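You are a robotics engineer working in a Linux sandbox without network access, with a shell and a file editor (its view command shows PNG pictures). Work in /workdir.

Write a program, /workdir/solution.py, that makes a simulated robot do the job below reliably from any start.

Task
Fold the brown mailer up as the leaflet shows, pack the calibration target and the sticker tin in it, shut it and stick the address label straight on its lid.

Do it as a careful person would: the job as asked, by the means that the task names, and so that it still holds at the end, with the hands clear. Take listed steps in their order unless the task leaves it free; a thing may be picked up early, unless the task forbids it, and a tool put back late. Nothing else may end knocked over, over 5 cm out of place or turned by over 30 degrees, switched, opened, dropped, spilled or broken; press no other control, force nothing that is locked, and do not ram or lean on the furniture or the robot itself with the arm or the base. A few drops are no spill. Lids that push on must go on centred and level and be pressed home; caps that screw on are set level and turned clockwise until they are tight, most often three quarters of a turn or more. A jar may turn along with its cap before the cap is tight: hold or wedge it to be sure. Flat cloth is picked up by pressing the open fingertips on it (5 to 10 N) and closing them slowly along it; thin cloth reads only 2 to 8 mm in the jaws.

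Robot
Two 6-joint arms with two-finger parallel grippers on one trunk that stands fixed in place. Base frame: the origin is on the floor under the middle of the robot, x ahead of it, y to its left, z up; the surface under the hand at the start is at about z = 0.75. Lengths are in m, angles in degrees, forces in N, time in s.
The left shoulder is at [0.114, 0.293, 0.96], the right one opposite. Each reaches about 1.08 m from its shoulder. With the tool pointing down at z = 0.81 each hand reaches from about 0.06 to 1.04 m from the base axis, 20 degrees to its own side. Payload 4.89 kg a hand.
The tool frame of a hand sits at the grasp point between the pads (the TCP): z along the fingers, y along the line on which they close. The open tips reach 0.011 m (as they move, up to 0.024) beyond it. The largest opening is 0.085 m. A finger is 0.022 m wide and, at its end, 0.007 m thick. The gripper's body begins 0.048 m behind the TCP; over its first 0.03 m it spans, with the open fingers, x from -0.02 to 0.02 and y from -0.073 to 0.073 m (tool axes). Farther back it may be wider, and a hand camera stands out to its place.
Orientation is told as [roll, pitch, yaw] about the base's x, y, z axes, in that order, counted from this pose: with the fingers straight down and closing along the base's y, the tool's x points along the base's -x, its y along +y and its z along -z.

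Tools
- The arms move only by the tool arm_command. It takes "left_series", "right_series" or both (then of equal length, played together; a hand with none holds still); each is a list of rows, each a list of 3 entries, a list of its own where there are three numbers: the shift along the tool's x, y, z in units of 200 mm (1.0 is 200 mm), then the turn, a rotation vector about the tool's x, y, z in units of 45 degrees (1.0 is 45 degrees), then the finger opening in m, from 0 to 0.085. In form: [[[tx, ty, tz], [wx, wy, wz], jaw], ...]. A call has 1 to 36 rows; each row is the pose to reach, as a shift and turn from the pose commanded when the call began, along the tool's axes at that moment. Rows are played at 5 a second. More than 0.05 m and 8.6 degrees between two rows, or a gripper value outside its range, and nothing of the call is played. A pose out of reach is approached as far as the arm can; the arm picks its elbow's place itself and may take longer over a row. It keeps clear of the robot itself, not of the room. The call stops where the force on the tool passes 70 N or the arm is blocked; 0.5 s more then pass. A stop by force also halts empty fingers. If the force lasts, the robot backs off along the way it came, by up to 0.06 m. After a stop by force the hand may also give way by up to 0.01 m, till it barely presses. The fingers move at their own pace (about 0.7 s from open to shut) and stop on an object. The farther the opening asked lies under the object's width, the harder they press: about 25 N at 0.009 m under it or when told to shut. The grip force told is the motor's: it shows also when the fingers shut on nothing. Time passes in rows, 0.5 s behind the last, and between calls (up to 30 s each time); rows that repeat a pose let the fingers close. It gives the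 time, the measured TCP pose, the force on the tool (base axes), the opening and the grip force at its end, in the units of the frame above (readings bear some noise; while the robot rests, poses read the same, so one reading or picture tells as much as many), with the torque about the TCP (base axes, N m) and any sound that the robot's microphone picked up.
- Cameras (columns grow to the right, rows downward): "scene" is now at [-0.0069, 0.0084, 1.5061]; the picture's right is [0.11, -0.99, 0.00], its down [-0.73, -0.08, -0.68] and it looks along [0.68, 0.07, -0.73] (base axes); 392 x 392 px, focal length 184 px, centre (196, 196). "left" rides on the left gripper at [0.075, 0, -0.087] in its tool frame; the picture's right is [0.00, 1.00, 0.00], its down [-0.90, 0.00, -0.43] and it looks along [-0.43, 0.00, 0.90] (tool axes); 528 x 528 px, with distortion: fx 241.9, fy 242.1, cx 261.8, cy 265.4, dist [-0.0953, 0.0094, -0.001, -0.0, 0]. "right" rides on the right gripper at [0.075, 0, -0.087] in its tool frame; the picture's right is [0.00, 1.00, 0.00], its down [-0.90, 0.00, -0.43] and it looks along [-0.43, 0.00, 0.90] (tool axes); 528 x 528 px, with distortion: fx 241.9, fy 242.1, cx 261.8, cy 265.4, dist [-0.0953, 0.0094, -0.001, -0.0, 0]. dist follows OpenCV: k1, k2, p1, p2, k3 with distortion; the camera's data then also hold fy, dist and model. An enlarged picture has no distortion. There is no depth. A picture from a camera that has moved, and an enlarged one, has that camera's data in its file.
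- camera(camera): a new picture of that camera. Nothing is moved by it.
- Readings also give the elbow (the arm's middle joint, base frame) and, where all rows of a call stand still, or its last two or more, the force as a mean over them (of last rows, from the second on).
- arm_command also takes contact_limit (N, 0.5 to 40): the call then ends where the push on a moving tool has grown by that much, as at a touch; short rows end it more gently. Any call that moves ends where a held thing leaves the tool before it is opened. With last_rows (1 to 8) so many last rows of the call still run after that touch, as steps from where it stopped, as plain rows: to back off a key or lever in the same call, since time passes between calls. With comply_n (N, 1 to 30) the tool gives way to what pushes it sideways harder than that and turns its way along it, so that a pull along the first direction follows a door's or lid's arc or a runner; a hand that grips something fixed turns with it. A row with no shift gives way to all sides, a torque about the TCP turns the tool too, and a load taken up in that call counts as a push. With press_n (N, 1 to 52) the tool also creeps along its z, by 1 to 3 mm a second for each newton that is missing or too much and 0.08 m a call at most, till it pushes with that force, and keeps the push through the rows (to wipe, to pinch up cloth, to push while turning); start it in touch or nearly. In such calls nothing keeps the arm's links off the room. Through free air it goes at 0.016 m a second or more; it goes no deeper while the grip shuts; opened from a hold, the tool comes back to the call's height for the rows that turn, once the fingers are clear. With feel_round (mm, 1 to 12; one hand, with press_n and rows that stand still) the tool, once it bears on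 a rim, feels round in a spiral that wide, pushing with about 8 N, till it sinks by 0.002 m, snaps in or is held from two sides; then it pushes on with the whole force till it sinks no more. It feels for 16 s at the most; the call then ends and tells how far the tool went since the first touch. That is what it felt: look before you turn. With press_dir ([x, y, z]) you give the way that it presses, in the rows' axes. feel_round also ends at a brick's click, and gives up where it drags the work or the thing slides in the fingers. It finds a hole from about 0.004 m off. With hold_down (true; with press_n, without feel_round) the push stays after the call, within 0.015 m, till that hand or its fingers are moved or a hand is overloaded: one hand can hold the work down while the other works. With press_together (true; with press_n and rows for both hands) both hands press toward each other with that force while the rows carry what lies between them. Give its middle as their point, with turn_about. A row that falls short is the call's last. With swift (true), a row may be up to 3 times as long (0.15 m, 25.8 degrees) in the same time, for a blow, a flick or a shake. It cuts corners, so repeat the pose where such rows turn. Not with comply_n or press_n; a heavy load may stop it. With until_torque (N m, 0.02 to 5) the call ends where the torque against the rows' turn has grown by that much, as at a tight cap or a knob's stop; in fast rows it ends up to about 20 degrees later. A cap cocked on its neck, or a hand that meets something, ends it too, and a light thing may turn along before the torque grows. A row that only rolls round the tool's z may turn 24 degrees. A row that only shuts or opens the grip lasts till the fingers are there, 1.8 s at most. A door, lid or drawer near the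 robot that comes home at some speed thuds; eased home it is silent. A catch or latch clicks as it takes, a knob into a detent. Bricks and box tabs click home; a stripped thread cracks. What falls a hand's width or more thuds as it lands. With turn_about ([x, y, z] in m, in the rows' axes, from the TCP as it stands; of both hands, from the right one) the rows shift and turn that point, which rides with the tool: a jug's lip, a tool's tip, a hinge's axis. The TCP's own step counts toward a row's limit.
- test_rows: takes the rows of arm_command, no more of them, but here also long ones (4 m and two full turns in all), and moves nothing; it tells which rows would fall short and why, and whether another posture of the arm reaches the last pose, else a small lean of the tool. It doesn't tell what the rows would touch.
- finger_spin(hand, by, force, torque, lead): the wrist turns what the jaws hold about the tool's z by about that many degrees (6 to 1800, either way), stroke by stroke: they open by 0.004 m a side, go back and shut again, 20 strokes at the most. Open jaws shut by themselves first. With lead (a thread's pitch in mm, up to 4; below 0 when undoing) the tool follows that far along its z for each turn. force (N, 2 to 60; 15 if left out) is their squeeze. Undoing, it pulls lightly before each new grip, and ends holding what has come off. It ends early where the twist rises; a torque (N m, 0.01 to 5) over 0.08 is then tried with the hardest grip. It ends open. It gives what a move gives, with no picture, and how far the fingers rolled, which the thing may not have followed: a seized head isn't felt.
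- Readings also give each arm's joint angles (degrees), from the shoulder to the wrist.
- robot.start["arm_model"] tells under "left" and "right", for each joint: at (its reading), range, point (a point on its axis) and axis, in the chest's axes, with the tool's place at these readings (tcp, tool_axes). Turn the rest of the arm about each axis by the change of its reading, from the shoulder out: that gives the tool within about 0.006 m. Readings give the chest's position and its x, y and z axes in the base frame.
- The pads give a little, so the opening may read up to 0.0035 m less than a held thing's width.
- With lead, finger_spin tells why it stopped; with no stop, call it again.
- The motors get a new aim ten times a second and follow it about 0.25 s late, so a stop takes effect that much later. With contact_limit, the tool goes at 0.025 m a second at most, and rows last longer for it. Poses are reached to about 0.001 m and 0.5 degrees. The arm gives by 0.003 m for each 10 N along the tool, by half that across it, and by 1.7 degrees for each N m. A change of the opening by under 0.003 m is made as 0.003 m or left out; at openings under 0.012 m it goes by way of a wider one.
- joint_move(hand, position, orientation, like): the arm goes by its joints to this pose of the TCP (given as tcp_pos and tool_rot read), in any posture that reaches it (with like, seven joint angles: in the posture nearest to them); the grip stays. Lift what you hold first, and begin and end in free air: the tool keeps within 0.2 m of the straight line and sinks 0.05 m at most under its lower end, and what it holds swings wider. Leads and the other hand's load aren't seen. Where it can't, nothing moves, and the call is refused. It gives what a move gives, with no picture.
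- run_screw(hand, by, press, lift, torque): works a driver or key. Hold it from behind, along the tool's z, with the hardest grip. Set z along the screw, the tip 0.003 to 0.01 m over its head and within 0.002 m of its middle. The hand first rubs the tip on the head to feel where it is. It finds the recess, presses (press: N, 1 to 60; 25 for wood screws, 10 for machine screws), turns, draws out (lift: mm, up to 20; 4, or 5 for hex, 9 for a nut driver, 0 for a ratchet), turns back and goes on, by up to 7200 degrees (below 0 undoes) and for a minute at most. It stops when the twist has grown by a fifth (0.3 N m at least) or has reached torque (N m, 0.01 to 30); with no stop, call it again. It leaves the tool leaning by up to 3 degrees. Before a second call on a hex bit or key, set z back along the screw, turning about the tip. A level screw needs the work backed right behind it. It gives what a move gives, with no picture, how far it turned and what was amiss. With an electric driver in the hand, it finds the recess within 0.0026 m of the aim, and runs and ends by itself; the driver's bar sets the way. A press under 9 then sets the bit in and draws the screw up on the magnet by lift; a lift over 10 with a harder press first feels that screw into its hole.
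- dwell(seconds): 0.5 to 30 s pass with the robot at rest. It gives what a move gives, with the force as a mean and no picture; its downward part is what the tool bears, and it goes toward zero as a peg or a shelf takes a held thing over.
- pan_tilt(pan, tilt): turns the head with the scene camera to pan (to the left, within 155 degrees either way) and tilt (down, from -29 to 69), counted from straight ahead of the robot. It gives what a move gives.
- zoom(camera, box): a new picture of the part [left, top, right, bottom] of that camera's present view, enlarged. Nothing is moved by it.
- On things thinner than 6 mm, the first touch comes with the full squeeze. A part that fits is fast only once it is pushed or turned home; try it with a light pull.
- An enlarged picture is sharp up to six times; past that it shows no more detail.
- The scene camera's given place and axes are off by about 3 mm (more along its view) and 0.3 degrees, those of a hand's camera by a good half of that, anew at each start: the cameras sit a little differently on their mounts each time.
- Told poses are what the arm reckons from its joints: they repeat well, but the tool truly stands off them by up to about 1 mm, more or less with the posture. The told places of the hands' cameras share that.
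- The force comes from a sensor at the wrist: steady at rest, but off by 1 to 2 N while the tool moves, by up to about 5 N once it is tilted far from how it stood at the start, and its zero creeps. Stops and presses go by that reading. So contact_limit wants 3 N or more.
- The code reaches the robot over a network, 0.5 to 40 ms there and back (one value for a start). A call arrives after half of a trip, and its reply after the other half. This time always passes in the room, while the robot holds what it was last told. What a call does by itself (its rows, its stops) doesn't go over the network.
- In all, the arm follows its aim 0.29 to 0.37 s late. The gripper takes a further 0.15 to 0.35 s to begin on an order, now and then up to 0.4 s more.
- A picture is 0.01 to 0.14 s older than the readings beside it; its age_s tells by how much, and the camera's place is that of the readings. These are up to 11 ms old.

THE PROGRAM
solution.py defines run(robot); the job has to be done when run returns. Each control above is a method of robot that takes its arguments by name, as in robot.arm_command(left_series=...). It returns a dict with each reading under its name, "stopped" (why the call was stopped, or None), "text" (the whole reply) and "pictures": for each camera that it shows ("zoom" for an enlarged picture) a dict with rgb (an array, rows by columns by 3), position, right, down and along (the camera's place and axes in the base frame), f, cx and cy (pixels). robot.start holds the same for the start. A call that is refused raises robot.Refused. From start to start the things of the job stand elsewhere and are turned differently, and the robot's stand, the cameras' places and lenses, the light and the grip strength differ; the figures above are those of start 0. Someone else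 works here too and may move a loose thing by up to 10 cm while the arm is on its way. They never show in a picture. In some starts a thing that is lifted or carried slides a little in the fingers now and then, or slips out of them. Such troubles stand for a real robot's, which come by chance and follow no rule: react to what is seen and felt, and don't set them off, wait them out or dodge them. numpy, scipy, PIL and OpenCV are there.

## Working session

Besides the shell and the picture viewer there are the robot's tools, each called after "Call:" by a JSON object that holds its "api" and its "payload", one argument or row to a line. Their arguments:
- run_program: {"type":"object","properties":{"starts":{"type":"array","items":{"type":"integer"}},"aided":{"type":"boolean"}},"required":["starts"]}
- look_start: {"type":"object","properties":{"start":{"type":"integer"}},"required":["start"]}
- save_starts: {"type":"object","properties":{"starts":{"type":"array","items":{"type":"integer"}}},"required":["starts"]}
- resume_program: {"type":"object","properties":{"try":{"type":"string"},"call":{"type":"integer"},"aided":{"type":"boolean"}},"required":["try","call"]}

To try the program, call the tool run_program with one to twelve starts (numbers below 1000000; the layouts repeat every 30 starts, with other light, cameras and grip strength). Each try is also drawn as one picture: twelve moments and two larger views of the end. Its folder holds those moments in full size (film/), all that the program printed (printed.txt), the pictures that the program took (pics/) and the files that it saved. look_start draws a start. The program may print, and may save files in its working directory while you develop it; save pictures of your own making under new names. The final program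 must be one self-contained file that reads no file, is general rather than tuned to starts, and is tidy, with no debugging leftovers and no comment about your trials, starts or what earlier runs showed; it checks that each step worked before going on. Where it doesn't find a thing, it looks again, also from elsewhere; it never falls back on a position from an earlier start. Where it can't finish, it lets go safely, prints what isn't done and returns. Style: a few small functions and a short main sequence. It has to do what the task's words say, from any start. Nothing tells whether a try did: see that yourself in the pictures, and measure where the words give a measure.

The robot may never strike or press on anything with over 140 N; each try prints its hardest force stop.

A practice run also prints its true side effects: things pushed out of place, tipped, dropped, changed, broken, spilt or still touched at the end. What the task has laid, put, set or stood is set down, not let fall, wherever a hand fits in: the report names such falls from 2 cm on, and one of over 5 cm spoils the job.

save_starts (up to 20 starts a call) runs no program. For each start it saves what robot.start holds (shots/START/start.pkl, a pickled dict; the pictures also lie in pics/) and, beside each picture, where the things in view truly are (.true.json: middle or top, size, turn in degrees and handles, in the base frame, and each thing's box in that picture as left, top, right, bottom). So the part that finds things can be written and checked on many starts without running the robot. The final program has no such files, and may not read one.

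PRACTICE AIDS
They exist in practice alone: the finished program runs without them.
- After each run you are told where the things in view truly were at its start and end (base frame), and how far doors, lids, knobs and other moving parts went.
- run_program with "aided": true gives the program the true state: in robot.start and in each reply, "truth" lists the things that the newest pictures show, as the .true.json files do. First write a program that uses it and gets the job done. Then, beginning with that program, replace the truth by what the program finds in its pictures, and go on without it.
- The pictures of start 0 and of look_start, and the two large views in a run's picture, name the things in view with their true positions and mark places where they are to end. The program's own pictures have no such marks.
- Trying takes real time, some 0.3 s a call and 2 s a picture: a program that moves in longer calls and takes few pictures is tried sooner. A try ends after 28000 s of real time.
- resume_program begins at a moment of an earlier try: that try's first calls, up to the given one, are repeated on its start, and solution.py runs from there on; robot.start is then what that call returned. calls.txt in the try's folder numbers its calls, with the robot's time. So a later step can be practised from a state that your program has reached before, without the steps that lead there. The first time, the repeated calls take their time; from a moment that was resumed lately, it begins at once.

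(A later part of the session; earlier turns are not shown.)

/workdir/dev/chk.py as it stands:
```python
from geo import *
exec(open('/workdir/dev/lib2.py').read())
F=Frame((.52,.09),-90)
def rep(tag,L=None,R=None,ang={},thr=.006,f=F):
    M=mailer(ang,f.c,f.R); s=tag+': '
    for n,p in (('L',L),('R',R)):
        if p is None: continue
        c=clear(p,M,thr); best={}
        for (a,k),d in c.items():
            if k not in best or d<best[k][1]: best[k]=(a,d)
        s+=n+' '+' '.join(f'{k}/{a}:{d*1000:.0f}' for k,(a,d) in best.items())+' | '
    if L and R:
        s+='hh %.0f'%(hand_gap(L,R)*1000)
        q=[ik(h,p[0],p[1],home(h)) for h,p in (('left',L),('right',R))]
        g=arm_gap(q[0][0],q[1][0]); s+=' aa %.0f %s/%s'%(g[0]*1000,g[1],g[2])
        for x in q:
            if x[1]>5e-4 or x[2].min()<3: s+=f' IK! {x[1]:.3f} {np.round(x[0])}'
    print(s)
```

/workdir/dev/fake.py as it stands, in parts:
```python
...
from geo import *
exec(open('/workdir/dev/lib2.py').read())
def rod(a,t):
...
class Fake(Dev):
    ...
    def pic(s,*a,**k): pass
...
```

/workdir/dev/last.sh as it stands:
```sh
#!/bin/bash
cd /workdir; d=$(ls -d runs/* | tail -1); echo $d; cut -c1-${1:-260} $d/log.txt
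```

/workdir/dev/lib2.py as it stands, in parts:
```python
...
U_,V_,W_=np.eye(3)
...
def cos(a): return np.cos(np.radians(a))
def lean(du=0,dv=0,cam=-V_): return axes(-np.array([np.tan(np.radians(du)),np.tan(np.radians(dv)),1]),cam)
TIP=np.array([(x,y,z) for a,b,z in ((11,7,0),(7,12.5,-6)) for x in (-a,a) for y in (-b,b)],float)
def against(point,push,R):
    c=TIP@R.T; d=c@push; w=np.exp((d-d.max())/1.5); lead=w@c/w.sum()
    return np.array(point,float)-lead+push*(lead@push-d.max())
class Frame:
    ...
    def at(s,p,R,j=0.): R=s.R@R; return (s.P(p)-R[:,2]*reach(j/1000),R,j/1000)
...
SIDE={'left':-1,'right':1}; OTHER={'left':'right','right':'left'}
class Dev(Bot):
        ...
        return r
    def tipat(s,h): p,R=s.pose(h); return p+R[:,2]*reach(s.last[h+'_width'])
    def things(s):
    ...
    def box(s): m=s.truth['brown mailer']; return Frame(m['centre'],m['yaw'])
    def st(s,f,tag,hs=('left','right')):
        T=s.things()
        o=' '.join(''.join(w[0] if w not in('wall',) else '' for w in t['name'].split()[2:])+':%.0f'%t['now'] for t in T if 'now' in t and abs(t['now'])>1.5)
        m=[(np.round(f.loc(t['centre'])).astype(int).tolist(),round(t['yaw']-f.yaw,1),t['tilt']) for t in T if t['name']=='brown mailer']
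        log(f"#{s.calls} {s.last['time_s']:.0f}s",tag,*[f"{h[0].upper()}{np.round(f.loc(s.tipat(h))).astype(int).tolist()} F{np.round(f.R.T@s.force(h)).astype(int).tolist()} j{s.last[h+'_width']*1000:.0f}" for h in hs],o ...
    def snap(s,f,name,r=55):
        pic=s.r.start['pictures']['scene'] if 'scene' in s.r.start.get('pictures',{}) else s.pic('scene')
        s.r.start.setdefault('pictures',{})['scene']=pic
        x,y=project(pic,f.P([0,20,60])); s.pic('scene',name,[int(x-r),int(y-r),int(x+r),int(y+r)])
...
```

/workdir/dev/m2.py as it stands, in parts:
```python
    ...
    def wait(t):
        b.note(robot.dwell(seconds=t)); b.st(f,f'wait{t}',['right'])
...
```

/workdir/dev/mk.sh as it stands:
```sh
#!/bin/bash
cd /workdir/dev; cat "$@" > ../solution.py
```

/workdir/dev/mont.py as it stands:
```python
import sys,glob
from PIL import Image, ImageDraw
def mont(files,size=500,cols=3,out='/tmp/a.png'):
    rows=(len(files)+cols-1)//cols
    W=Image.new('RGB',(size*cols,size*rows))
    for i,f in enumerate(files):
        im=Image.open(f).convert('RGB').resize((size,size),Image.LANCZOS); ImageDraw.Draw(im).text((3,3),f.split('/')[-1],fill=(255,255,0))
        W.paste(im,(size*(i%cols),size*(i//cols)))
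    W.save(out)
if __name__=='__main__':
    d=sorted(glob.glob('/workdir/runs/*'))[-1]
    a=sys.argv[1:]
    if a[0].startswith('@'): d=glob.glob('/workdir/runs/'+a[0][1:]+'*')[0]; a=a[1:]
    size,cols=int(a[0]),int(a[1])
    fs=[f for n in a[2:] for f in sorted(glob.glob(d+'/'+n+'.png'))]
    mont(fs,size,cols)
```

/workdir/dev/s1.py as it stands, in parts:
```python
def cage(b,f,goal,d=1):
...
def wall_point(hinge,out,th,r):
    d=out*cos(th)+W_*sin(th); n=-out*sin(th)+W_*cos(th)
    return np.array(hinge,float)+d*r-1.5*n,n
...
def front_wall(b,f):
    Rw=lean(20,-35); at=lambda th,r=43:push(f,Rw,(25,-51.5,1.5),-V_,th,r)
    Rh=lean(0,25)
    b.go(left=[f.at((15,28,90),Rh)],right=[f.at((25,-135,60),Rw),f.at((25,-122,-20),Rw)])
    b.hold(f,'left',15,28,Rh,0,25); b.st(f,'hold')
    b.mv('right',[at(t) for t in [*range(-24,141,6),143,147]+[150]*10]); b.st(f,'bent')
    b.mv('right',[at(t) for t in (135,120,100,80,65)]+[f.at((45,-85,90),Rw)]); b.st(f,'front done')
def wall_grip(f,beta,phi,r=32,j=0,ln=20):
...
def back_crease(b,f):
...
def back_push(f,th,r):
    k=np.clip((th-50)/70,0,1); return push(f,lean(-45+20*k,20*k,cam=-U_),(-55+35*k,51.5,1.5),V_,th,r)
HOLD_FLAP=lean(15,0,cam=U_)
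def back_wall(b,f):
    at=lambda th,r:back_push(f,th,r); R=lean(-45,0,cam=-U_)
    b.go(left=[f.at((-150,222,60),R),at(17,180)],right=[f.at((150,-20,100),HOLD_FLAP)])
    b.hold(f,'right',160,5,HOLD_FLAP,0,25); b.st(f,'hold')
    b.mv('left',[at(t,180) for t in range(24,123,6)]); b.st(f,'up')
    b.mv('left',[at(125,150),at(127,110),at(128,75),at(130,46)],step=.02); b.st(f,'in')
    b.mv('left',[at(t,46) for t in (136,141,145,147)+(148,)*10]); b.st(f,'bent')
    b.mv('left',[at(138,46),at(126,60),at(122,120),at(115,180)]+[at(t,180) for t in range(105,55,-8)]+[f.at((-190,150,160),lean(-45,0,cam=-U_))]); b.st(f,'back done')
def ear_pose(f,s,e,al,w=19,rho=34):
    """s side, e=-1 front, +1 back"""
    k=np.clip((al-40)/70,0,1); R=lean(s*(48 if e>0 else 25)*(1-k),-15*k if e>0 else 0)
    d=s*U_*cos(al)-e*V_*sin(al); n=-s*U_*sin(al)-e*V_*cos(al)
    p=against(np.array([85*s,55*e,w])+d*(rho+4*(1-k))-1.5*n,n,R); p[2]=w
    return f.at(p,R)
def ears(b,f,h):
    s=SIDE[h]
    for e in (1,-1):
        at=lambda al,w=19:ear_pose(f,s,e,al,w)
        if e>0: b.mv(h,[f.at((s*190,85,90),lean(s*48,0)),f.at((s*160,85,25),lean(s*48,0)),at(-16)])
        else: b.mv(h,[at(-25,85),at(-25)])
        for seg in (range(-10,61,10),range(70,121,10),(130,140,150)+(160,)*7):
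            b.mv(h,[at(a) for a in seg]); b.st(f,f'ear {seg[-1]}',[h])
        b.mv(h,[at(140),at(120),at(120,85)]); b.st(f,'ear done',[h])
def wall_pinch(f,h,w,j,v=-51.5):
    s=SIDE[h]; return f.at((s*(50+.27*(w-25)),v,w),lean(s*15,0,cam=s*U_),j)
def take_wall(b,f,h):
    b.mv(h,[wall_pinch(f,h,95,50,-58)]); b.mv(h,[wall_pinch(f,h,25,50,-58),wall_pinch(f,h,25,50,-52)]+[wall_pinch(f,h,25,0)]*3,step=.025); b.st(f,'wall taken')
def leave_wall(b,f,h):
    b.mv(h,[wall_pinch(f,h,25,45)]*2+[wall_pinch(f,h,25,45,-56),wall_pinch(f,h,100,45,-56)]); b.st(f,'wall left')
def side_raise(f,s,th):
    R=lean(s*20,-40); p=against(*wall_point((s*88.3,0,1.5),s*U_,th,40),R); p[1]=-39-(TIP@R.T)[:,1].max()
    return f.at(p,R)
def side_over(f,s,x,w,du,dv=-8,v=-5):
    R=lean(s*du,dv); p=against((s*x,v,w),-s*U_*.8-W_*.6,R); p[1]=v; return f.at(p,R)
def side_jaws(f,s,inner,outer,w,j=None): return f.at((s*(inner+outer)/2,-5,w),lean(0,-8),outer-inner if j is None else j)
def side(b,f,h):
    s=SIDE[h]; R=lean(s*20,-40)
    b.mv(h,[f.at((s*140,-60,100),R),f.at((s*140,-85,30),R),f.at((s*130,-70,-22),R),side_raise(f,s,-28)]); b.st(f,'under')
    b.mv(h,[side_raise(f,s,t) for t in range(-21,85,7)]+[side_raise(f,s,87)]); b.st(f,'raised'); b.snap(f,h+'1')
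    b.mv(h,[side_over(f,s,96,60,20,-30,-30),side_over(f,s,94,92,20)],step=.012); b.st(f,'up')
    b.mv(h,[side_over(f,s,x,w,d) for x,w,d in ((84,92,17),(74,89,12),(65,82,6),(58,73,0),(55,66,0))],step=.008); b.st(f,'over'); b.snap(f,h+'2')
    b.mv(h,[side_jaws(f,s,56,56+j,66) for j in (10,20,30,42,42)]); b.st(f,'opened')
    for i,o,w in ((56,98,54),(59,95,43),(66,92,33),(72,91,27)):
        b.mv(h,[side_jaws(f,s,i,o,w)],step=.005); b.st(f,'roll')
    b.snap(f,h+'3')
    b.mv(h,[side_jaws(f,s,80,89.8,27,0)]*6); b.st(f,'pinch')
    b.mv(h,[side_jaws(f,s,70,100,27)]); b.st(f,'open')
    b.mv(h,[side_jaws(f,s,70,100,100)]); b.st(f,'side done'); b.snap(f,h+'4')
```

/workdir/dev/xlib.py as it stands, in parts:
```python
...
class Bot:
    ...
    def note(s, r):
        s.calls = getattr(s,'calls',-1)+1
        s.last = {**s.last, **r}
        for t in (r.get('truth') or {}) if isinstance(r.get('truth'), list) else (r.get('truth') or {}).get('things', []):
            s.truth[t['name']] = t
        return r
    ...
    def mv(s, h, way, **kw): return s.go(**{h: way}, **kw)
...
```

```bash
cd /workdir; python - <<'EOF'
s=open('dev/s1.py').read()
s=s.replace("""    b.mv('right',[at(t) for t in [*range(-24,141,6),143,147]+[150]*10]); b.st(f,'bent')
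    b.mv('right',[at(t) for t in (135,120,100,80,65)]""","""    b.mv('right',[at(t,43+6*np.clip(t/130,0,1)) for t in range(-24,133,6)]+[at(t,33/cos(180-t)) for t in (137,142,146,150,153)]); b.wait(8); b.st(f,'bent')
    b.mv('right',[at(t) for t in (135,120,100,80,65)]""")
s=s.replace("""at(128,75),at(130,46)],step=.02); b.st(f,'in')
    b.mv('left',[at(t,46) for t in (136,141,145,147)+(148,)*10]); b.st(f,'bent')
    b.mv('left',[at(138,46),at(126,60),at(122,120),at(115,180)]+[at(t,180) for t in range(105,55,-8)]""","""at(128,75),at(131,50)],step=.02); b.st(f,'in')
    b.mv('left',[at(t,33/cos(180-t)) for t in (136,141,145,149,152,155)]); b.wait(8); b.st(f,'bent')
    b.mv('left',[at(138,46),at(126,60),at(122,120),at(115,180)]+[at(t,180) for t in range(105,70,-8)]""")
s=s.replace("-15*k if e>0","-20*k if e>0").replace("f.at((s*160,85,25),lean(s*48,0)),at(-16)","f.at((s*160,88,25),lean(s*48,0)),at(-22)")
a=s.index('def side_raise'); e=s.index("    b.mv(h,[side_jaws(f,s,56,56+j")
s=s[:a]+'''def side_raise(f,s,th):
    R=lean(s*(20+25*np.clip(th/80,0,1)),-40); p=against(*wall_point((s*88.3,0,1.5),s*U_,th,40),R); p[1]=-39-(TIP@R.T)[:,1].max()
    return f.at(p,R)
def side_over(f,s,x,w,du,dv=-8,v=-5):
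    R=lean(s*du,dv); p=against((s*x,v,w),-s*U_*.8-W_*.6,R); p[1]=v; return f.at(p,R)
def side_jaws(f,s,inner,outer,w,j=None): return f.at((s*(inner+outer)/2,-5,w),lean(0,-8),outer-inner if j is None else j)
def side(b,f,h):
    s=SIDE[h]; R=lean(s*20,-40)
    b.mv(h,[f.at((s*140,-60,100),R),f.at((s*140,-85,30),R),f.at((s*130,-70,-22),R),side_raise(f,s,-28)]); b.st(f,'under')
    b.mv(h,[side_raise(f,s,t) for t in range(-21,85,7)]+[side_raise(f,s,87)]); b.st(f,'raised')
    b.mv(h,[side_over(f,s,94,60,45,-30,-30),side_over(f,s,94,92,42)],step=.012); b.st(f,'up')
    b.mv(h,[side_over(f,s,x,w,d) for x,w,d in ((84,92,30),(74,89,18),(65,82,8),(58,73,0),(55,66,0))],step=.008); b.st(f,'over')
'''+s[e:]
s=s.replace("    b.snap(f,h+'3')\n","")
open('dev/s1.py','w').write(s)
s=open('dev/lib2.py').read()
s=s.replace("    def tipat(","    def wait(s,t): s.note(s.r.dwell(seconds=t))\n    def tipat(")
open('dev/lib2.py','w').write(s)
s=open('dev/fake.py').read()
s=s.replace("    def snap(","    def wait(s,t): s.time+=t\n    def snap(")
open('dev/fake.py','w').write(s)
EOF
cat > dev/m1.py <<'EOF'
def run(robot):
    b=Dev(robot); f=b.box(); goal=Frame((.516,.09),-90)
    cage(b,f,goal); b.pic('scene'); f=b.box(); b.st(goal,'free')
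    front_wall(b,f); back_crease(b,f); b.pic('scene'); f=b.box(); back_wall(b,f); b.pic('scene'); b.st(f,'walls'); f=b.box()
    b.mv('right',[f.at((160,5,40),HOLD_FLAP),f.at((150,-50,100),HOLD_FLAP)]); take_wall(b,f,'right')
    ears(b,f,'left'); b.mv('left',[f.at((-130,-60,110),lean(-15,0,cam=-U_))])
    leave_wall(b,f,'right'); b.mv('right',[f.at((190,20,110),lean(30,0))]); b.pic('scene'); f=b.box(); take_wall(b,f,'left')
    ears(b,f,'right'); b.pic('scene'); b.st(f,'ears done'); f=b.box()
    side(b,f,'right')
EOF
dev/mk.sh xlib.py lib2.py s1.py m1.py; cd dev; cat > /tmp/c1.py <<'EOF'
import sys; sys.path.insert(0,'/workdir/dev')
from chk import *
exec(open('/workdir/dev/s1.py').read())
f=F
ang=dict(front=90,back=87,lid=0,earFL=88,earBL=88,earFR=88,earBR=88)
L=wall_pinch(f,'left',25,3)
for th in (0,30,60,84): rep('raise',None,side_raise(f,1,th),{**ang,'outR':th})
rep('up',None,side_over(f,1,94,60,45,-30,-30),{**ang,'outR':83})
rep('up',None,side_over(f,1,94,92,42),{**ang,'outR':84})
rep('over',None,side_over(f,1,84,92,30),{**ang,'outR':90,'topR':8,'inR':5})
rep('over',None,side_over(f,1,74,89,18),{**ang,'outR':90,'topR':25,'inR':8})
rep('over',None,side_over(f,1,65,82,8),{**ang,'outR':90,'topR':42,'inR':10})
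for a in (-22,0,40,80,120,160): rep('ear',L,ear_pose(f,1,1,a),{**ang,'earBR':max(a,-10),'earFR':-10})
rep('back',back_push(f,155,33/cos(25)),f.at((160,5,5),HOLD_FLAP),dict(front=87,back=155))
EOF
python /tmp/c1.py 2>&1 | cut -c1-250
```

```text
raise: R outR/pad+:-4 topR/pad-:-3 inR/pad-:2 | 
raise: R outR/tongue+:-3 topR/pad+:1 inR/pad+:5 | 
raise: R outR/tongue+:0 topR/tongue+:4 | 
raise: R outR/pad+:2 | 
up: R outR/pad+:-1 topR/pad+:-3 inR/tongue+:-4 | 
up: R inR/pad+:-4 | 
over: R inR/pad+:2 | 
over: R inR/pad+:2 | 
over: R inR/pad+:-0 | 
ear: L front/pad-:0 earFL/link+:5 | R  | hh 185 aa 234 w3/w3
ear: L front/pad-:0 earFL/link+:5 | R earBR/pad+:2 | hh 186 aa 239 w3/w3
ear: L front/pad-:0 earFL/link+:5 | R earBR/pad+:2 | hh 172 aa 228 w3/w3
ear: L front/pad-:0 earFL/link+:5 | R earBR/tongue+:1 wingR/box:5 | hh 102 aa 151 w3/w3
ear: L front/pad-:0 earFL/link+:5 | R earBR/tongue+:-1 | hh 59 aa 81 w3/w3
ear: L front/pad-:0 earFL/link+:5 | R earBR/pad+:-2 | hh 47 aa 63 w3/w3
back: L back/pad-:0 | R outR/pad+:6 topR/pad+:4 inR/pad+:-1 | hh 141 aa 174 w3/w3
```

Call:
{"api": "run_program", "payload": {
  "starts": [4],
  "aided": true
}}

```text
start 4: the program ran to its end; ended at 171 s after 76 calls; force stops 0; side effects: pk mailer front is still touched; picture: runs/025_start4/film.png
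truly, at the start (base frame, m): brown mailer middle [0.635, 0.08, 0.751], turned -104.0 degrees; calibration target middle [0.701, 0.436, 0.766], turned -68.0 degrees; brown mailer inside top [0.639, 0.079, 0.753], turned -104.0 degrees; sticker tin middle [0.783, 0.462, 0.766], turned -80.0 degrees; address label middle [0.649, -0.209, 0.825], turned -128.0 degrees; brown mailer right inner wall middle [0.591, -0.096, 0.751], turned to -0.0 degrees (shut 90.0, open 0.0); brown mailer right wall top middle [0.599, -0.066, 0.751], turned to -0.0 degrees (shut 90.0, open 0.0); brown mailer right outer wall middle [0.606, -0.034, 0.751], turned to -0.0 degrees (shut 90.0, open 0.0); label feeder middle [0.697, -0.247, 0.787], turned -128.0 degrees; brown mailer right front ear middle [0.532, -0.005, 0.751], turned to -0.0 degrees (shut 90.0, open 0.0); brown mailer right back ear middle [0.686, -0.044, 0.751], turned to 0.0 degrees (shut 90.0, open 0.0); kitting board middle [0.738, 0.448, 0.754], turned -73.0 degrees; brown mailer left inner wall middle [0.679, 0.256, 0.751], turned to -0.0 degrees (shut 90.0, open 0.0); brown mailer right lid wing middle [0.766, -0.054, 0.751], turned to 0.0 degrees (shut 90.0, open 0.0); brown mailer front wall middle [0.557, 0.099, 0.751], turned to 0.0 degrees (shut 90.0, open 0.0); brown mailer left wall top middle [0.671, 0.225, 0.751], turned to -0.0 degrees (shut 90.0, open 0.0)
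truly, at the end (base frame, m): brown mailer middle [0.519, 0.088, 0.752], turned -90.0 degrees; calibration target middle [0.701, 0.436, 0.766], turned -68.0 degrees; brown mailer inside top [0.523, 0.088, 0.753], turned -90.0 degrees; sticker tin middle [0.783, 0.462, 0.766], turned -80.0 degrees; address label middle [0.649, -0.209, 0.825], turned -128.0 degrees; brown mailer left front ear middle [0.49, 0.174, 0.779], turned to 88.1 degrees (shut 90.0, open 0.0); brown mailer front wall middle [0.468, 0.088, 0.78], turned to 89.9 degrees (shut 90.0, open 0.0); brown mailer right inner wall middle [0.519, -0.012, 0.817], turned to 62.9 degrees (shut 90.0, open 0.0); brown mailer right wall top middle [0.519, -0.037, 0.8], turned to 38.5 degrees (shut 90.0, open 0.0); brown mailer right lid wing middle [0.597, -0.01, 0.856], turned to -9.0 degrees (shut 90.0, open 0.0); brown mailer left outer wall middle [0.519, 0.206, 0.752], turned to 0.8 degrees (shut 90.0, open 0.0); brown mailer left back ear middle [0.555, 0.177, 0.783], turned to 81.2 degrees (shut 90.0, open 0.0); brown mailer right front ear middle [0.49, 0.002, 0.779], turned to 87.9 degrees (shut 90.0, open 0.0); brown mailer right back ear middle [0.555, 0.0, 0.783], turned to 82.3 degrees (shut 90.0, open 0.0); brown mailer right outer wall middle [0.519, -0.019, 0.774], turned to 50.7 degrees (shut 90.0, open 0.0); brown mailer left wall top middle [0.519, 0.238, 0.752], turned to -0.0 degrees (shut 90.0, open 0.0)
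truly, parts that move: brown mailer right inner wall turns from 90 (shut) to 0 (open) degrees: -0 at the start, -0 to 120.5 on the way, 62.9 at the end; brown mailer right wall top turns from 90 (shut) to 0 (open) degrees: -0 at the start, -0.8 to 76.3 on the way, 38.5 at the end; brown mailer right outer wall turns from 90 (shut) to 0 (open) degrees: -0 at the start, -0 to 90.5 on the way, 50.7 at the end; brown mailer right front ear turns from 90 (shut) to 0 (open) degrees: -0 at the start, -18.1 to 163.4 on the way, 87.9 at the end; brown mailer right back ear turns from 90 (shut) to 0 (open) degrees: 0 at the start, -13.9 to 153.1 on the way, 82.3 at the end; brown mailer left inner wall turns from 90 (shut) to 0 (open) degrees: -0 at the start, -0 to -0 on the way, -0 at the end; brown mailer right lid wing turns from 90 (shut) to 0 (open) degrees: 0 at the start, -9 to 0 on the way, -9 at the end; brown mailer front wall turns from 90 (shut) to 0 (open) degrees: 0 at the start, -0.3 to 142.8 on the way, 89.9 at the end
```

```bash
cd /workdir; dev/last.sh 220 | grep -v -e OFF -e 'ear 60' -e 'ear 120' -e caged -e ' hold '
```

```text
runs/025_start4
#3 8s moved L[-140, -65, -2] F[-1, 0, 0] j0 R[140, 65, 0] F[3, 4, 4] j0  [([0, 5, 2], -1.0, 0)]
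#5 9s free L[-145, -70, 150] F[0, 0, 0] j0 R[144, 69, 150] F[0, -1, 0] j0  [([0, 5, 2], -1.0, 0)]
#11 32s bent L[16, 31, 7] F[2, 5, 25] j0 R[18, -17, 28] F[-2, -8, 4] j0 f:143 rfe:-18 lfe:-18 [([2, 4, 1], 1.0, 0)]
#12 34s front done L[16, 31, 7] F[1, 4, 26] j0 R[45, -85, 90] F[0, 0, 0] j0 f:84 rfe:-6 lfe:-6 [([2, 4, 1], 1.0, 0)]
#14 40s pinch L[-45, 95, 56] F[4, -1, -2] j0 R[45, -57, 33] F[0, 0, 1] j3 f:80 rfe:-6 [([2, 1, 2], 0.0, 0)]
#18 49s flip L[-45, 97, 7] F[1, -2, 14] j0 R[45, 59, 130] F[1, -2, 0] j3 f:43 rfe:-6 b:82 lfe:-6 [([3, 47, 53], 1.0, 83)]
#20 54s let go L[-190, 190, 97] F[3, 1, -2] j0 R[45, -18, 107] F[0, 1, 0] j3 f:53 rfe:-6 lfe:-6 b:41 [([3, 18, 40], 0.0, 42)]
#21 56s down L[-190, 190, 97] F[3, 2, -2] j0 R[45, -57, 34] F[0, 1, 1] j3 f:80 rfe:-6 b:35 lfe:-6 [([3, 1, 2], 0.0, 0)]
#22 58s crease done L[-190, 190, 97] F[3, 1, -3] j0 R[45, -67, 85] F[0, 0, 0] j40 f:80 rfe:-6 lfe:-6 b:35 [([2, 1, 1], 0.0, 0)]
#28 68s up L[-9, -28, 159] F[3, 1, -2] j0 R[160, 6, 5] F[3, -5, 26] j0 l:7 rfe:-6 rlw:-9 f:80 b:113 [([0, -3, 2], 1.0, 0)]
#29 70s in L[-9, 28, 43] F[3, 1, 0] j0 R[160, 6, 5] F[2, -5, 25] j0 b:125 rfe:-6 rlw:-9 f:80 [([0, -3, 1], 1.0, 0)]
#31 80s bent L[-10, 25, 26] F[4, 2, 9] j0 R[160, 6, 5] F[2, -4, 25] j0 b:143 rbe:-14 rfe:-6 rlw:-9 lbe:-14 f:80 [([0, -3, 1], 1.0, 0)]
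#32 85s back done L[-189, 150, 160] F[4, 2, -2] j0 R[160, 6, 5] F[3, -3, 25] j0 rfe:-6 rlw:-9 b:83 f:80 [([0, -4, 1], 1.0, 0)]
#33 85s walls L[-189, 150, 160] F[4, 2, -2] j0 R[160, 6, 5] F[3, -3, 25] j0 rfe:-6 rlw:-9 b:83 f:80 [([0, -4, 1], 1.0, 0)]
#36 91s wall taken L[-186, 158, 160] F[3, 2, -2] j0 R[50, -52, 26] F[0, 0, 2] j3 rfe:-6 f:90 b:81 rlw:-9 lfe:-6 [([1, 1, 2], 0.0, 0)]
#40 102s ear 160 L[-59, 32, 19] F[-3, 1, 1] j0 lbe:152 rfe:-6 f:90 b:72 llw:60 lfe:-6 [([1, 1, 2], -1.0, 1)]
#41 103s ear done L[-79, 19, 85] F[-2, 2, 2] j0 rfe:-6 llw:60 f:90 lbe:82 lfe:-6 b:72 [([0, 0, 2], 0.0, 1)]
#45 113s ear 160 L[-61, -31, 19] F[-1, 1, 0] j0 lfe:164 rfe:-6 f:90 lbe:81 b:72 llw:60 [([1, 0, 2], 0.0, 1)]
#46 114s ear done L[-81, -17, 85] F[0, 1, 0] j0 rfe:-6 f:90 lfe:89 llw:60 lbe:81 b:72 [([0, 1, 2], 0.0, 1)]
#48 119s wall left L[-129, -60, 110] F[2, 1, -1] j0 R[70, -56, 100] F[0, 0, 0] j45 rfe:-6 lfe:88 f:81 llw:60 rlw:-9 lbe:81 [([1, 1, 1], 0.0, 0)]
#52 126s wall taken L[-49, -52, 25] F[0, 1, 1] j3 R[189, 19, 111] F[0, 0, 1] j0 lfe:88 f:90 lbe:81 b:72 rlw:-9 llw:60 [([-1, 0, 1], 0.0, 0)]
#56 135s ear 160 R[61, 32, 19] F[1, -1, 0] j0 rbe:153 lfe:88 f:90 b:76 rfe:-6 rlw:-9 lbe:81 [([-2, 1, 2], 0.0, 0)]
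#57 137s ear done R[81, 19, 85] F[0, 0, 0] j0 lfe:88 f:90 rlw:-9 rbe:82 lbe:81 rfe:-6 b:75 [([-1, 0, 2], 0.0, 0)]
#61 145s ear 160 R[61, -31, 20] F[1, 1, -1] j0 rfe:163 lfe:88 f:90 rbe:82 lbe:81 b:75 [([-1, 0, 2], 0.0, 0)]
#62 147s ear done R[82, -17, 86] F[0, 0, 0] j0 lfe:88 f:90 rfe:88 rbe:82 lbe:81 rlw:-9 b:75 [([-1, 0, 2], 0.0, 0)]
#63 147s ears done L[-49, -51, 25] F[1, 1, -1] j3 R[82, -17, 86] F[0, 0, 0] j0 lfe:88 f:90 rfe:88 rbe:82 lbe:81 rlw:-9 b:75 [([-1, 0, 2], 0.0, 0)]
#64 150s under L[-48, -51, 25] F[1, 1, 0] j3 R[110, -48, -24] F[0, 0, 0] j0 lfe:88 f:90 rfe:88 lbe:81 rbe:82 b:75 [([0, 1, 2], 0.0, 0)]
#65 154s raised L[-48, -51, 26] F[-1, 2, 1] j3 R[101, -48, 37] F[2, -1, 0] j0 lfe:88 rfe:89 f:90 ro:81 lbe:81 rbe:86 b:75 [([-1, 1, 2], 0.0, 0)]
#66 156s up L[-48, -51, 25] F[1, 0, 0] j3 R[99, -5, 90] F[0, 0, 0] j0 ri:3 lfe:88 rt:3 f:90 ro:84 rfe:89 rbe:88 rlw:-9 lbe:81 [([0, 1, 2], 0.0, 0)]
#67 158s over L[-49, -52, 25] F[-1, 1, 0] j3 R[67, -4, 66] F[3, 0, 5] j0 ri:19 rt:66 lfe:88 f:90 ro:90 rfe:90 rbe:97 rlw:-9 lbe:81 [([-1, 0, 1], 0.0, 0)]
#68 160s opened L[-48, -51, 25] F[1, 1, 0] j3 R[76, -5, 67] F[-1, -1, 2] j42 ri:15 rt:76 lfe:88 f:90 ro:85 rfe:89 rbe:88 rlw:-9 lbe:81 [([0, 1, 2], 0.0, 0)]
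#69 162s roll L[-48, -51, 25] F[1, 1, 0] j3 R[77, -5, 56] F[0, -1, 4] j42 rt:72 ri:37 lfe:88 ro:86 rfe:89 f:90 rbe:89 rlw:-9 lbe:81 b:76 [([0, 1, 1], 0.0, 0)]
#70 163s roll L[-48, -51, 25] F[2, 1, 0] j3 R[77, -5, 45] F[-1, -1, 3] j37 rt:69 ri:60 ro:87 lfe:88 rfe:89 rbe:89 f:90 lbe:81 rlw:-9 b:76 [([0, 0, 2], 0.0, 0)]
#71 165s roll L[-48, -51, 25] F[2, 1, 0] j3 R[78, -4, 35] F[-1, -1, 3] j26 rt:64 ri:85 ro:88 rfe:89 lfe:88 rbe:89 f:90 lbe:81 rlw:-9 b:76 [([0, 0, 1], 0.0, 0)]
#72 166s roll L[-48, -51, 25] F[2, 1, 0] j3 R[80, -4, 30] F[-1, -1, 6] j20 rt:60 ri:101 ro:89 rfe:89 lfe:88 rbe:89 f:90 lbe:81 rlw:-9 b:76 [([0, 0, 1], 0.0, 0)]
#73 168s pinch L[-48, -51, 25] F[0, 1, -1] j3 R[85, -5, 28] F[0, -1, 3] j9 rt:59 ri:120 ro:90 rfe:90 lfe:88 rbe:90 f:90 lbe:81 rlw:-9 b:77 [([0, 0, 2], 0.0, 0)]
#74 170s open L[-48, -51, 25] F[2, 1, -1] j3 R[85, -5, 28] F[-1, 0, 0] j30 rt:52 ri:108 ro:89 rfe:89 lfe:88 rbe:89 f:90 lbe:81 rlw:-9 b:78 [([0, 0, 2], 0.0, 0)]
#75 171s side done L[-48, -51, 25] F[1, 1, -1] j3 R[85, -5, 101] F[0, 0, 0] j30 lfe:88 f:90 ri:63 rt:38 rlw:-9 lbe:81 rfe:88 rbe:82 ro:51 [([0, 0, 2], 0.0, 0)]
```

```bash
cd /workdir; grep -e 'ear 60' -e 'ear 120' runs/025_start4/log.txt | cut -c1-200; ls runs/025_start4/film runs/025_start4/pics | tr '\n' ' '; python - <<'EOF'
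import json,glob
for f in sorted(glob.glob('/workdir/runs/025_start4/pics/*.true.json')): print(f)
EOF
python dev/mont.py 400 4 'film/0[4-7]*'
```

```text
#38 97s ear 60 L[-111, 34, 19] F[1, 3, -2] j0 lbe:54 rfe:-6 f:90 lfe:-6 [([1, 0, 2], 0.0, 0)]
#39 99s ear 120 L[-80, 19, 18] F[-5, 2, 2] j0 lbe:114 rfe:-6 f:90 lfe:-6 llw:102 b:81 [([2, 1, 2], -1.0, 1)]
#43 108s ear 60 L[-113, -33, 19] F[-1, 1, -1] j0 lfe:52 rfe:-6 f:90 lbe:81 b:72 [([1, 1, 3], -1.0, 1)]
#44 110s ear 120 L[-81, -17, 19] F[-2, 1, 1] j0 lfe:122 rfe:-6 lbe:81 f:90 llw:60 b:72 [([1, 1, 2], 0.0, 1)]
#54 130s ear 60 R[111, 34, 19] F[1, 1, 0] j0 rbe:54 lfe:88 f:90 rlw:-9 rfe:-6 lbe:81 llw:60 [([-1, 0, 2], 0.0, 0)]
#55 132s ear 120 R[81, 19, 19] F[1, -1, 0] j0 rbe:118 lfe:88 f:90 rfe:-6 rlw:-9 lbe:81 b:88 [([-1, 1, 2], 0.0, 0)]
#59 141s ear 60 R[114, -32, 20] F[2, -1, -1] j0 rfe:51 lfe:88 f:90 rbe:82 lbe:81 b:75 [([-2, 1, 2], 0.0, 0)]
#60 143s ear 120 R[82, -17, 19] F[1, -1, 0] j0 rfe:121 lfe:88 rbe:82 f:90 lbe:81 b:75 [([-2, 0, 2], 0.0, 0)]
runs/025_start4/film: 00_0s.png 01_9s.png 02_32s.png 03_44s.png 04_58s.png 05_70s.png 06_91s.png 07_103s.png 08_122s.png 09_138s.png 10_156s.png 11_171s.png  runs/025_start4/pics: 000_left.json 000_left.png 000_right.json 000_right.png 000_scene.json 000_scene.png 006_scene.json 006_scene.png 031_scene.json 031_scene.png 044_scene.json 044_scene.png 066_scene.json 066_scene.png 082_scene.json 082_scene.png 097_zoom.json 097_zoom.png 
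```

View /tmp/a.png

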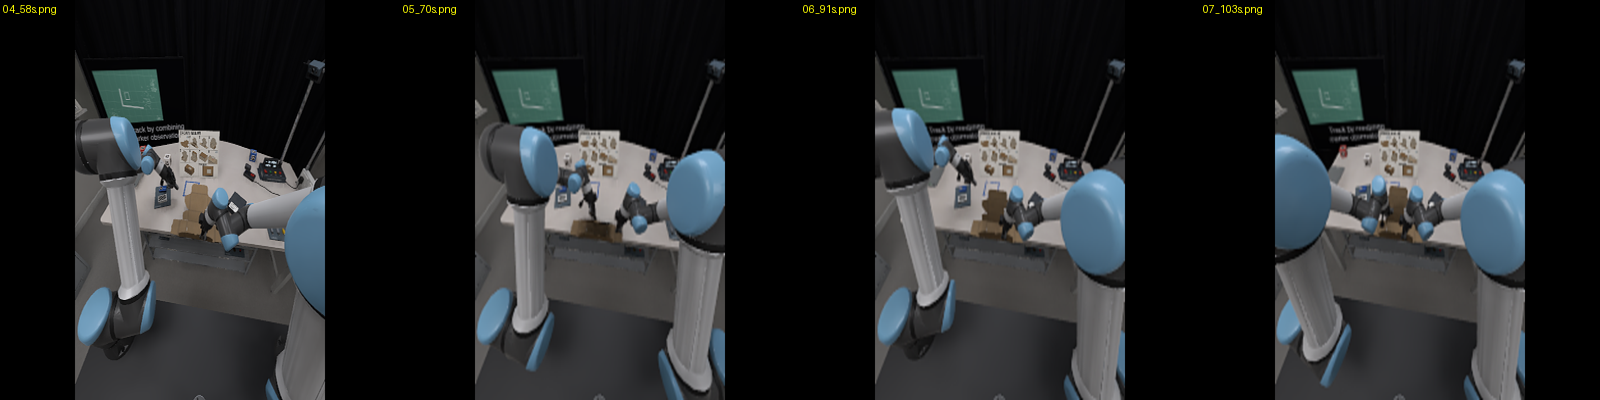

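```bash
cd /workdir; python - <<'EOF'
s=open('dev/s1.py').read()
s=s.replace("""    b.mv('right',[at(t,43+6*np.clip(t/130,0,1)) for t in range(-24,133,6)]+[at(t,33/cos(180-t)) for t in (137,142,146,150,153)]); b.wait(8); b.st(f,'bent')""",
"""    p,R,_=at(132,54)
    b.mv('right',[at(t,43+11*np.clip(t/130,0,1)) for t in range(-24,133,6)]+[(p-W_*d/1000,R) for d in (5,10,14,17,19)]); b.wait(8); b.st(f,'bent')""")
s=s.replace("(136,141,145,149,152,155)","(136,141,146,151,156,160)").replace("HOLD_FLAP=lean(15,0,cam=U_)","HOLD_FLAP=lean(25,0,cam=U_)")
s=s.replace("-20*k if e>0","-25 if e>0").replace("f.at((s*190,85,90),lean(s*48,0)),f.at((s*160,88,25),lean(s*48,0))","f.at((s*190,85,90),lean(s*48,-25)),f.at((s*160,88,25),lean(s*48,-25))")
s=s.replace("""        for seg in (range(-10,61,10),range(70,121,10),(130,140,150)+(160,)*7):
            b.mv(h,[at(a) for a in seg]); b.st(f,f'ear {seg[-1]}',[h])
""","""        b.mv(h,[at(a) for a in [*range(-10,151,10)]+[160]*7]); b.st(f,'ear',[h])
""")
s=s.replace("def wall_pinch(","""def nudge(b,f,h):
    s=SIDE[h]; R=lean(s*45,20,cam=s*U_)
    b.mv(h,[f.at((s*185,30,130),lean(s*30,0)),f.at((s*165,125,125),R),f.at((s*105,125,120),R),f.at((s*105,80,120),R)])
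    b.mv(h,[f.at((s*105,52,120),R)]*3,step=.01); b.st(f,'nudged')
    b.mv(h,[f.at((s*105,75,120),R),f.at((s*175,85,125),R),f.at((s*185,20,120),lean(s*30,-20))]); b.st(f,'nudge done')
def wall_pinch(""")
open('dev/s1.py','w').write(s)
s=open('dev/m1.py').read()
s=s.replace("    side(b,f,'right')","    nudge(b,f,'right'); side(b,f,'right')")
open('dev/m1.py','w').write(s)
EOF
dev/mk.sh xlib.py lib2.py s1.py m1.py; cd dev; cat > /tmp/c1.py <<'EOF'
import sys; sys.path.insert(0,'/workdir/dev')
from chk import *
exec(open('/workdir/dev/s1.py').read())
f=F
ang=dict(front=90,back=92,lid=0,earFL=88,earBL=88,earFR=88,earBR=88)
L=wall_pinch(f,'left',25,3)
for a in (-22,0,40,60,80,90,100,120,160): rep('ear%d'%a,L,ear_pose(f,1,1,a),{**ang,'earBR':max(a,-10),'earFR':-10,'back':92 if a>0 else 86},thr=.01)
R=lean(45,20,cam=U_)
for v,bk in ((125,70),(80,80),(52,92)): rep('nudge',None,f.at((105,v,120),R),{**ang,'back':bk},thr=.01)
EOF
python /tmp/c1.py 2>&1 | cut -c1-250
```

```text
ear-22: L front/pad-:0 earFL/link+:5 | R earBR/pad+:-4 wingR/coupler+:-0 | hh 171 aa 216 w3/w3
ear0: L front/pad-:0 earFL/link+:5 | R earBR/pad+:-4 outR/pad-:9 | hh 177 aa 225 w3/w3
ear40: L front/pad-:0 earFL/link+:5 | R earBR/pad+:3 outR/pad-:9 | hh 167 aa 217 w3/w3
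ear60: L front/pad-:0 earFL/link+:5 | R earBR/pad+:2 outR/pad-:9 | hh 130 aa 181 w3/w3
ear80: L front/pad-:0 earFL/link+:5 | R earBR/tongue+:1 outR/pad-:9 | hh 97 aa 144 w3/w3
ear90: L front/pad-:0 earFL/link+:5 | R earBR/tongue+:0 | hh 84 aa 125 w3/w3
ear100: L front/pad-:0 earFL/link+:5 | R earBR/tongue+:-0 | hh 71 aa 105 w3/w3
ear120: L front/pad-:0 earFL/link+:5 | R earBR/tongue+:-2 | hh 59 aa 79 w3/w3
ear160: L front/pad-:0 earFL/link+:5 | R back/pad-:7 earBR/pad+:-2 lid/box:9 wingR/box:9 | hh 43 aa 60 w3/w3
nudge: R  | 
nudge: R wingR/tongue+:-4 | 
nudge: R wingR/pad+:-5 | 
```

Call:
{"api": "run_program", "payload": {
  "starts": [4],
  "aided": true
}}

```text
start 4: the program ran to its end; ended at 174 s after 71 calls; force stops 0; side effects: pk mailer front is still touched; picture: runs/026_start4/film.png
truly, at the start (base frame, m): brown mailer middle [0.635, 0.08, 0.751], turned -104.0 degrees; calibration target middle [0.701, 0.436, 0.766], turned -68.0 degrees; brown mailer inside top [0.639, 0.079, 0.753], turned -104.0 degrees; sticker tin middle [0.783, 0.462, 0.766], turned -80.0 degrees; address label middle [0.649, -0.209, 0.825], turned -128.0 degrees; brown mailer right inner wall middle [0.591, -0.096, 0.751], turned to -0.0 degrees (shut 90.0, open 0.0); brown mailer right wall top middle [0.599, -0.066, 0.751], turned to -0.0 degrees (shut 90.0, open 0.0); brown mailer right outer wall middle [0.606, -0.034, 0.751], turned to -0.0 degrees (shut 90.0, open 0.0); label feeder middle [0.697, -0.247, 0.787], turned -128.0 degrees; brown mailer right front ear middle [0.532, -0.005, 0.751], turned to -0.0 degrees (shut 90.0, open 0.0); brown mailer right back ear middle [0.686, -0.044, 0.751], turned to 0.0 degrees (shut 90.0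, open 0.0); kitting board middle [0.738, 0.448, 0.754], turned -73.0 degrees; brown mailer left inner wall middle [0.679, 0.256, 0.751], turned to -0.0 degrees (shut 90.0, open 0.0); brown mailer right lid wing middle [0.766, -0.054, 0.751], turned to 0.0 degrees (shut 90.0, open 0.0); brown mailer front wall middle [0.557, 0.099, 0.751], turned to 0.0 degrees (shut 90.0, open 0.0); brown mailer left wall top middle [0.671, 0.225, 0.751], turned to -0.0 degrees (shut 90.0, open 0.0)
truly, at the end (base frame, m): brown mailer middle [0.521, 0.089, 0.752], turned -90.0 degrees; calibration target middle [0.701, 0.436, 0.766], turned -68.0 degrees; brown mailer inside top [0.525, 0.089, 0.753], turned -90.0 degrees; sticker tin middle [0.783, 0.462, 0.766], turned -80.0 degrees; address label middle [0.649, -0.209, 0.825], turned -128.0 degrees; brown mailer left front ear middle [0.493, 0.175, 0.779], turned to 87.8 degrees (shut 90.0, open 0.0); brown mailer right inner wall middle [0.521, -0.012, 0.82], turned to 38.0 degrees (shut 90.0, open 0.0); brown mailer front wall middle [0.47, 0.089, 0.78], turned to 89.8 degrees (shut 90.0, open 0.0); brown mailer right lid wing middle [0.58, -0.009, 0.86], turned to 1.3 degrees (shut 90.0, open 0.0); brown mailer right wall top middle [0.521, -0.035, 0.8], turned to 54.1 degrees (shut 90.0, open 0.0); brown mailer left back ear middle [0.553, 0.177, 0.781], turned to 82.2 degrees (shut 90.0, open 0.0); brown mailer left outer wall middle [0.522, 0.207, 0.752], turned to 0.7 degrees (shut 90.0, open 0.0); brown mailer right front ear middle [0.492, 0.003, 0.779], turned to 87.0 degrees (shut 90.0, open 0.0); brown mailer right back ear middle [0.553, 0.002, 0.781], turned to 83.1 degrees (shut 90.0, open 0.0); brown mailer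 right outer wall middle [0.521, -0.018, 0.774], turned to 50.2 degrees (shut 90.0, open 0.0); brown mailer lid middle [0.581, 0.089, 0.859], turned to 0.9 degrees (shut 90.0, open 0.0)
truly, parts that move: brown mailer right inner wall turns from 90 (shut) to 0 (open) degrees: -0 at the start, -0 to 70.2 on the way, 38 at the end; brown mailer right wall top turns from 90 (shut) to 0 (open) degrees: -0 at the start, -0.8 to 97.7 on the way, 54.1 at the end; brown mailer right outer wall turns from 90 (shut) to 0 (open) degrees: -0 at the start, -0 to 90.4 on the way, 50.2 at the end; brown mailer right front ear turns from 90 (shut) to 0 (open) degrees: -0 at the start, -10.7 to 161.7 on the way, 87 at the end; brown mailer right back ear turns from 90 (shut) to 0 (open) degrees: 0 at the start, -31.5 to 154.2 on the way, 83.1 at the end; brown mailer left inner wall turns from 90 (shut) to 0 (open) degrees: -0 at the start, -0 to -0 on the way, -0 at the end; brown mailer right lid wing turns from 90 (shut) to 0 (open) degrees: 0 at the start, 0 to 2.6 on the way, 1.3 at the end; brown mailer front wall turns from 90 (shut) to 0 (open) degrees: 0 at the start, -0.2 to 140 on the way, 89.8 at the end
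```

```bash
cd /workdir; dev/last.sh 200 | grep -v -e OFF -e caged -e ' hold ' -e 'ear done' -e moved -e free -e 'let go' -e down | sed -E 's/L\[[-0-9, ]*\] F\[[-0-9, ]*\] j3 //'
```

```text
runs/026_start4
#11 32s bent L[16, 30, 7] F[1, 2, 25] j0 R[17, -26, 25] F[-1, -2, 10] j0 f:140 rfe:-11 lfe:-11 [([1, 3, 1], 1.0, 0)]
#12 34s front done L[16, 30, 7] F[1, 2, 26] j0 R[45, -85, 90] F[0, 0, 0] j0 f:83 [([1, 3, 1], 1.0, 0)]
#14 40s pinch L[-45, 95, 56] F[4, -1, -3] j0 R[45, -57, 32] F[0, 0, 1] j3 f:80 [([2, 1, 2], 0.0, 0)]
#18 49s flip L[-45, 97, 7] F[4, 0, 15] j0 R[45, 59, 130] F[1, -2, 1] j3 f:42 b:83 [([2, 47, 53], 0.0, 83)]
#22 58s crease done L[-189, 189, 97] F[3, 2, -2] j0 R[44, -67, 85] F[0, 0, 0] j40 f:80 b:35 [([2, 0, 1], 0.0, 0)]
#28 68s up L[-11, -28, 158] F[3, 1, -2] j0 R[159, 5, 7] F[6, -4, 24] j0 l:7 f:80 b:115 [([0, 0, 2], 0.0, 0)]
#29 70s in L[-10, 28, 42] F[3, 0, 0] j0 R[160, 5, 7] F[3, -5, 24] j0 b:128 f:80 [([0, 0, 1], 0.0, 0)]
#31 80s bent L[-10, 23, 24] F[5, 3, 14] j0 R[159, 5, 7] F[3, -4, 24] j0 b:149 rbe:-32 lbe:-32 f:80 [([-1, 0, 1], 0.0, 0)]
#32 84s back done L[-190, 149, 160] F[3, 2, -3] j0 R[159, 6, 7] F[4, -5, 25] j0 rbe:-13 b:88 f:80 lbe:-13 [([-1, -1, 2], 1.0, 0)]
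#33 84s walls L[-190, 149, 160] F[3, 2, -3] j0 R[159, 6, 7] F[4, -5, 25] j0 rbe:-13 b:88 f:80 lbe:-13 [([-1, -1, 2], 1.0, 0)]
#36 90s wall taken L[-186, 154, 160] F[3, 2, -2] j0 R[51, -52, 25] F[-1, -1, 1] j3 f:90 b:86 rbe:-13 [([1, 0, 1], 0.0, 0)]
#38 99s ear L[-61, 32, 19] F[-3, 2, 1] j0 lbe:153 f:90 b:78 [([1, 1, 2], 0.0, 0)]
#41 108s ear L[-62, -31, 19] F[-1, 1, 0] j0 lfe:163 f:90 lbe:82 b:78 rbe:-13 [([1, 0, 2], 0.0, 0)]
#44 115s wall left L[-130, -60, 110] F[1, 1, -1] j0 R[71, -56, 100] F[0, 0, 0] j45 lfe:88 f:80 lbe:82 [([1, 1, 1], 0.0, 0)]
#48 122s wall taken R[189, 19, 110] F[0, 0, 1] j0 lfe:88 f:90 lbe:82 b:78 [([-1, 0, 2], 0.0, 0)]
#50 130s ear R[61, 32, 19] F[1, -1, 0] j0 rbe:154 lfe:88 f:90 b:78 lbe:82 [([-2, 1, 2], 0.0, 0)]
#53 139s ear R[62, -31, 19] F[1, 1, 0] j0 rfe:162 lfe:88 f:90 rbe:83 lbe:82 b:78 [([-1, 0, 2], 0.0, 0)]
#55 141s ears done R[81, -17, 85] F[0, -1, -1] j0 lfe:88 f:90 rfe:87 rbe:83 lbe:82 b:78 [([-1, 0, 2], 0.0, 0)]
#57 147s nudged R[105, 52, 120] F[-1, 2, 2] j0 rlw:3 lfe:88 f:90 lbe:82 b:93 rbe:83 [([0, 0, 2], 0.0, 0)]
#58 151s nudge done R[185, 20, 120] F[0, 1, 0] j0 lfe:88 f:90 lbe:82 b:87 rfe:87 [([0, 0, 2], 0.0, 0)]
#59 153s under R[111, -48, -24] F[0, 0, 0] j0 lfe:88 f:90 rfe:87 lbe:82 rbe:83 b:86 [([0, 1, 2], 0.0, 0)]
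#60 157s raised R[101, -49, 36] F[1, 0, 1] j0 lfe:88 rfe:89 f:90 ro:80 lbe:82 rbe:88 b:85 [([-1, 1, 2], 0.0, 0)]
#61 159s up R[99, -5, 90] F[0, 1, 1] j0 ri:3 lfe:88 rt:3 f:90 ro:84 rfe:89 rbe:88 lbe:82 [([0, 1, 2], 0.0, 0)]
#62 162s over R[66, -4, 65] F[2, -1, 3] j0 ri:10 rt:76 lfe:88 f:90 ro:90 rfe:90 rbe:90 lbe:82 [([-1, 0, 2], 0.0, 0)]
#63 163s opened R[77, -5, 66] F[-1, 0, 1] j43 rt:82 ri:9 lfe:88 f:90 ro:85 rfe:89 rbe:89 lbe:82 [([0, 0, 1], 0.0, 0)]
#64 165s roll R[77, -5, 56] F[-1, 0, 4] j43 rt:90 ri:17 lfe:88 ro:85 rfe:89 f:90 rbe:89 lbe:82 [([0, 0, 1], 0.0, 0)]
#65 166s roll R[77, -5, 44] F[0, 0, 3] j36 rt:90 ri:39 ro:87 lfe:88 rfe:89 rbe:89 f:90 lbe:82 b:85 [([0, 0, 2], 0.0, 0)]
#66 168s roll R[78, -5, 34] F[-1, 0, 3] j26 rt:97 ri:52 ro:89 rfe:89 lfe:88 rbe:89 f:90 lbe:82 b:86 [([0, 0, 1], 0.0, 0)]
#67 169s roll R[81, -4, 30] F[-1, -2, 7] j20 rt:98 ri:63 ro:89 rfe:89 lfe:88 rbe:90 f:90 lbe:82 b:86 [([0, 0, 1], 0.0, 0)]
#68 171s pinch R[82, -5, 30] F[-6, 1, 6] j19 rt:92 ri:70 ro:89 rfe:89 lfe:88 rbe:89 f:90 lbe:82 b:86 [([1, 0, 1], 0.0, 0)]
#69 173s open R[85, -5, 28] F[-1, 0, 1] j30 rt:91 ro:89 ri:70 rfe:89 lfe:88 rbe:89 f:90 lbe:82 b:86 [([0, 0, 1], 0.0, 0)]
#70 174s side done R[85, -5, 100] F[0, -1, 0] j30 lfe:88 ri:38 f:90 rt:54 lbe:82 rfe:87 rbe:83 ro:50 [([0, 0, 2], 0.0, 0)]
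```

```bash
cd /workdir; python - <<'EOF'
s=open('dev/s1.py').read()
a=s.index("    b.mv(h,[side_jaws(f,s,56,56+j")
s=s[:a]+'''    lock(b,f,h)
def lock(b,f,h):
    s=SIDE[h]
    b.mv(h,[side_jaws(f,s,56,56+j,66) for j in (10,20,30,42,42)]); b.st(f,'opened',[h])
    b.mv(h,[side_jaws(f,s,i,o,w) for i,o,w in ((56,98,54),(56,95,43),(57,93,33),(58,92,24),(59,91,16))],step=.005); b.st(f,'roll',[h])
    for i,w in ((63,17),(68,19),(73,21),(77,23)):
        b.mv(h,[side_jaws(f,s,i,90.5,w)]*2); b.st(f,'close',[h])
    b.mv(h,[side_jaws(f,s,80,89.8,23,0)]*2); b.st(f,'pinch',[h])
    b.mv(h,[side_jaws(f,s,80,89.8,19,0)],step=.001); b.st(f,'seat',[h])
    b.mv(h,[side_jaws(f,s,70,100,19)]*2); b.st(f,'open',[h])
    b.mv(h,[side_jaws(f,s,70,100,100)]); b.st(f,'side done',[h]); b.snap(f,h+'4')
'''
open('dev/s1.py','w').write(s)
EOF
cat > dev/m2.py <<'EOF'
def run(robot):
    b=Dev(robot); b.pic('scene'); f=Frame((.5215,.0885),-90); b.jaw={'left':0,'right':0}
    lock(b,f,'right')
EOF
dev/mk.sh xlib.py lib2.py s1.py m2.py; sed -n 55,63p runs/026_start4/calls.txt | tr '\n' ';'
```

```text
55 141.0 s camera;56 145.5 s arm_command;57 147.2 s arm_command;58 150.7 s arm_command;59 153.0 s arm_command;60 157.1 s arm_command;61 159.2 s arm_command;62 161.7 s arm_command;63 163.4 s arm_command;
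```

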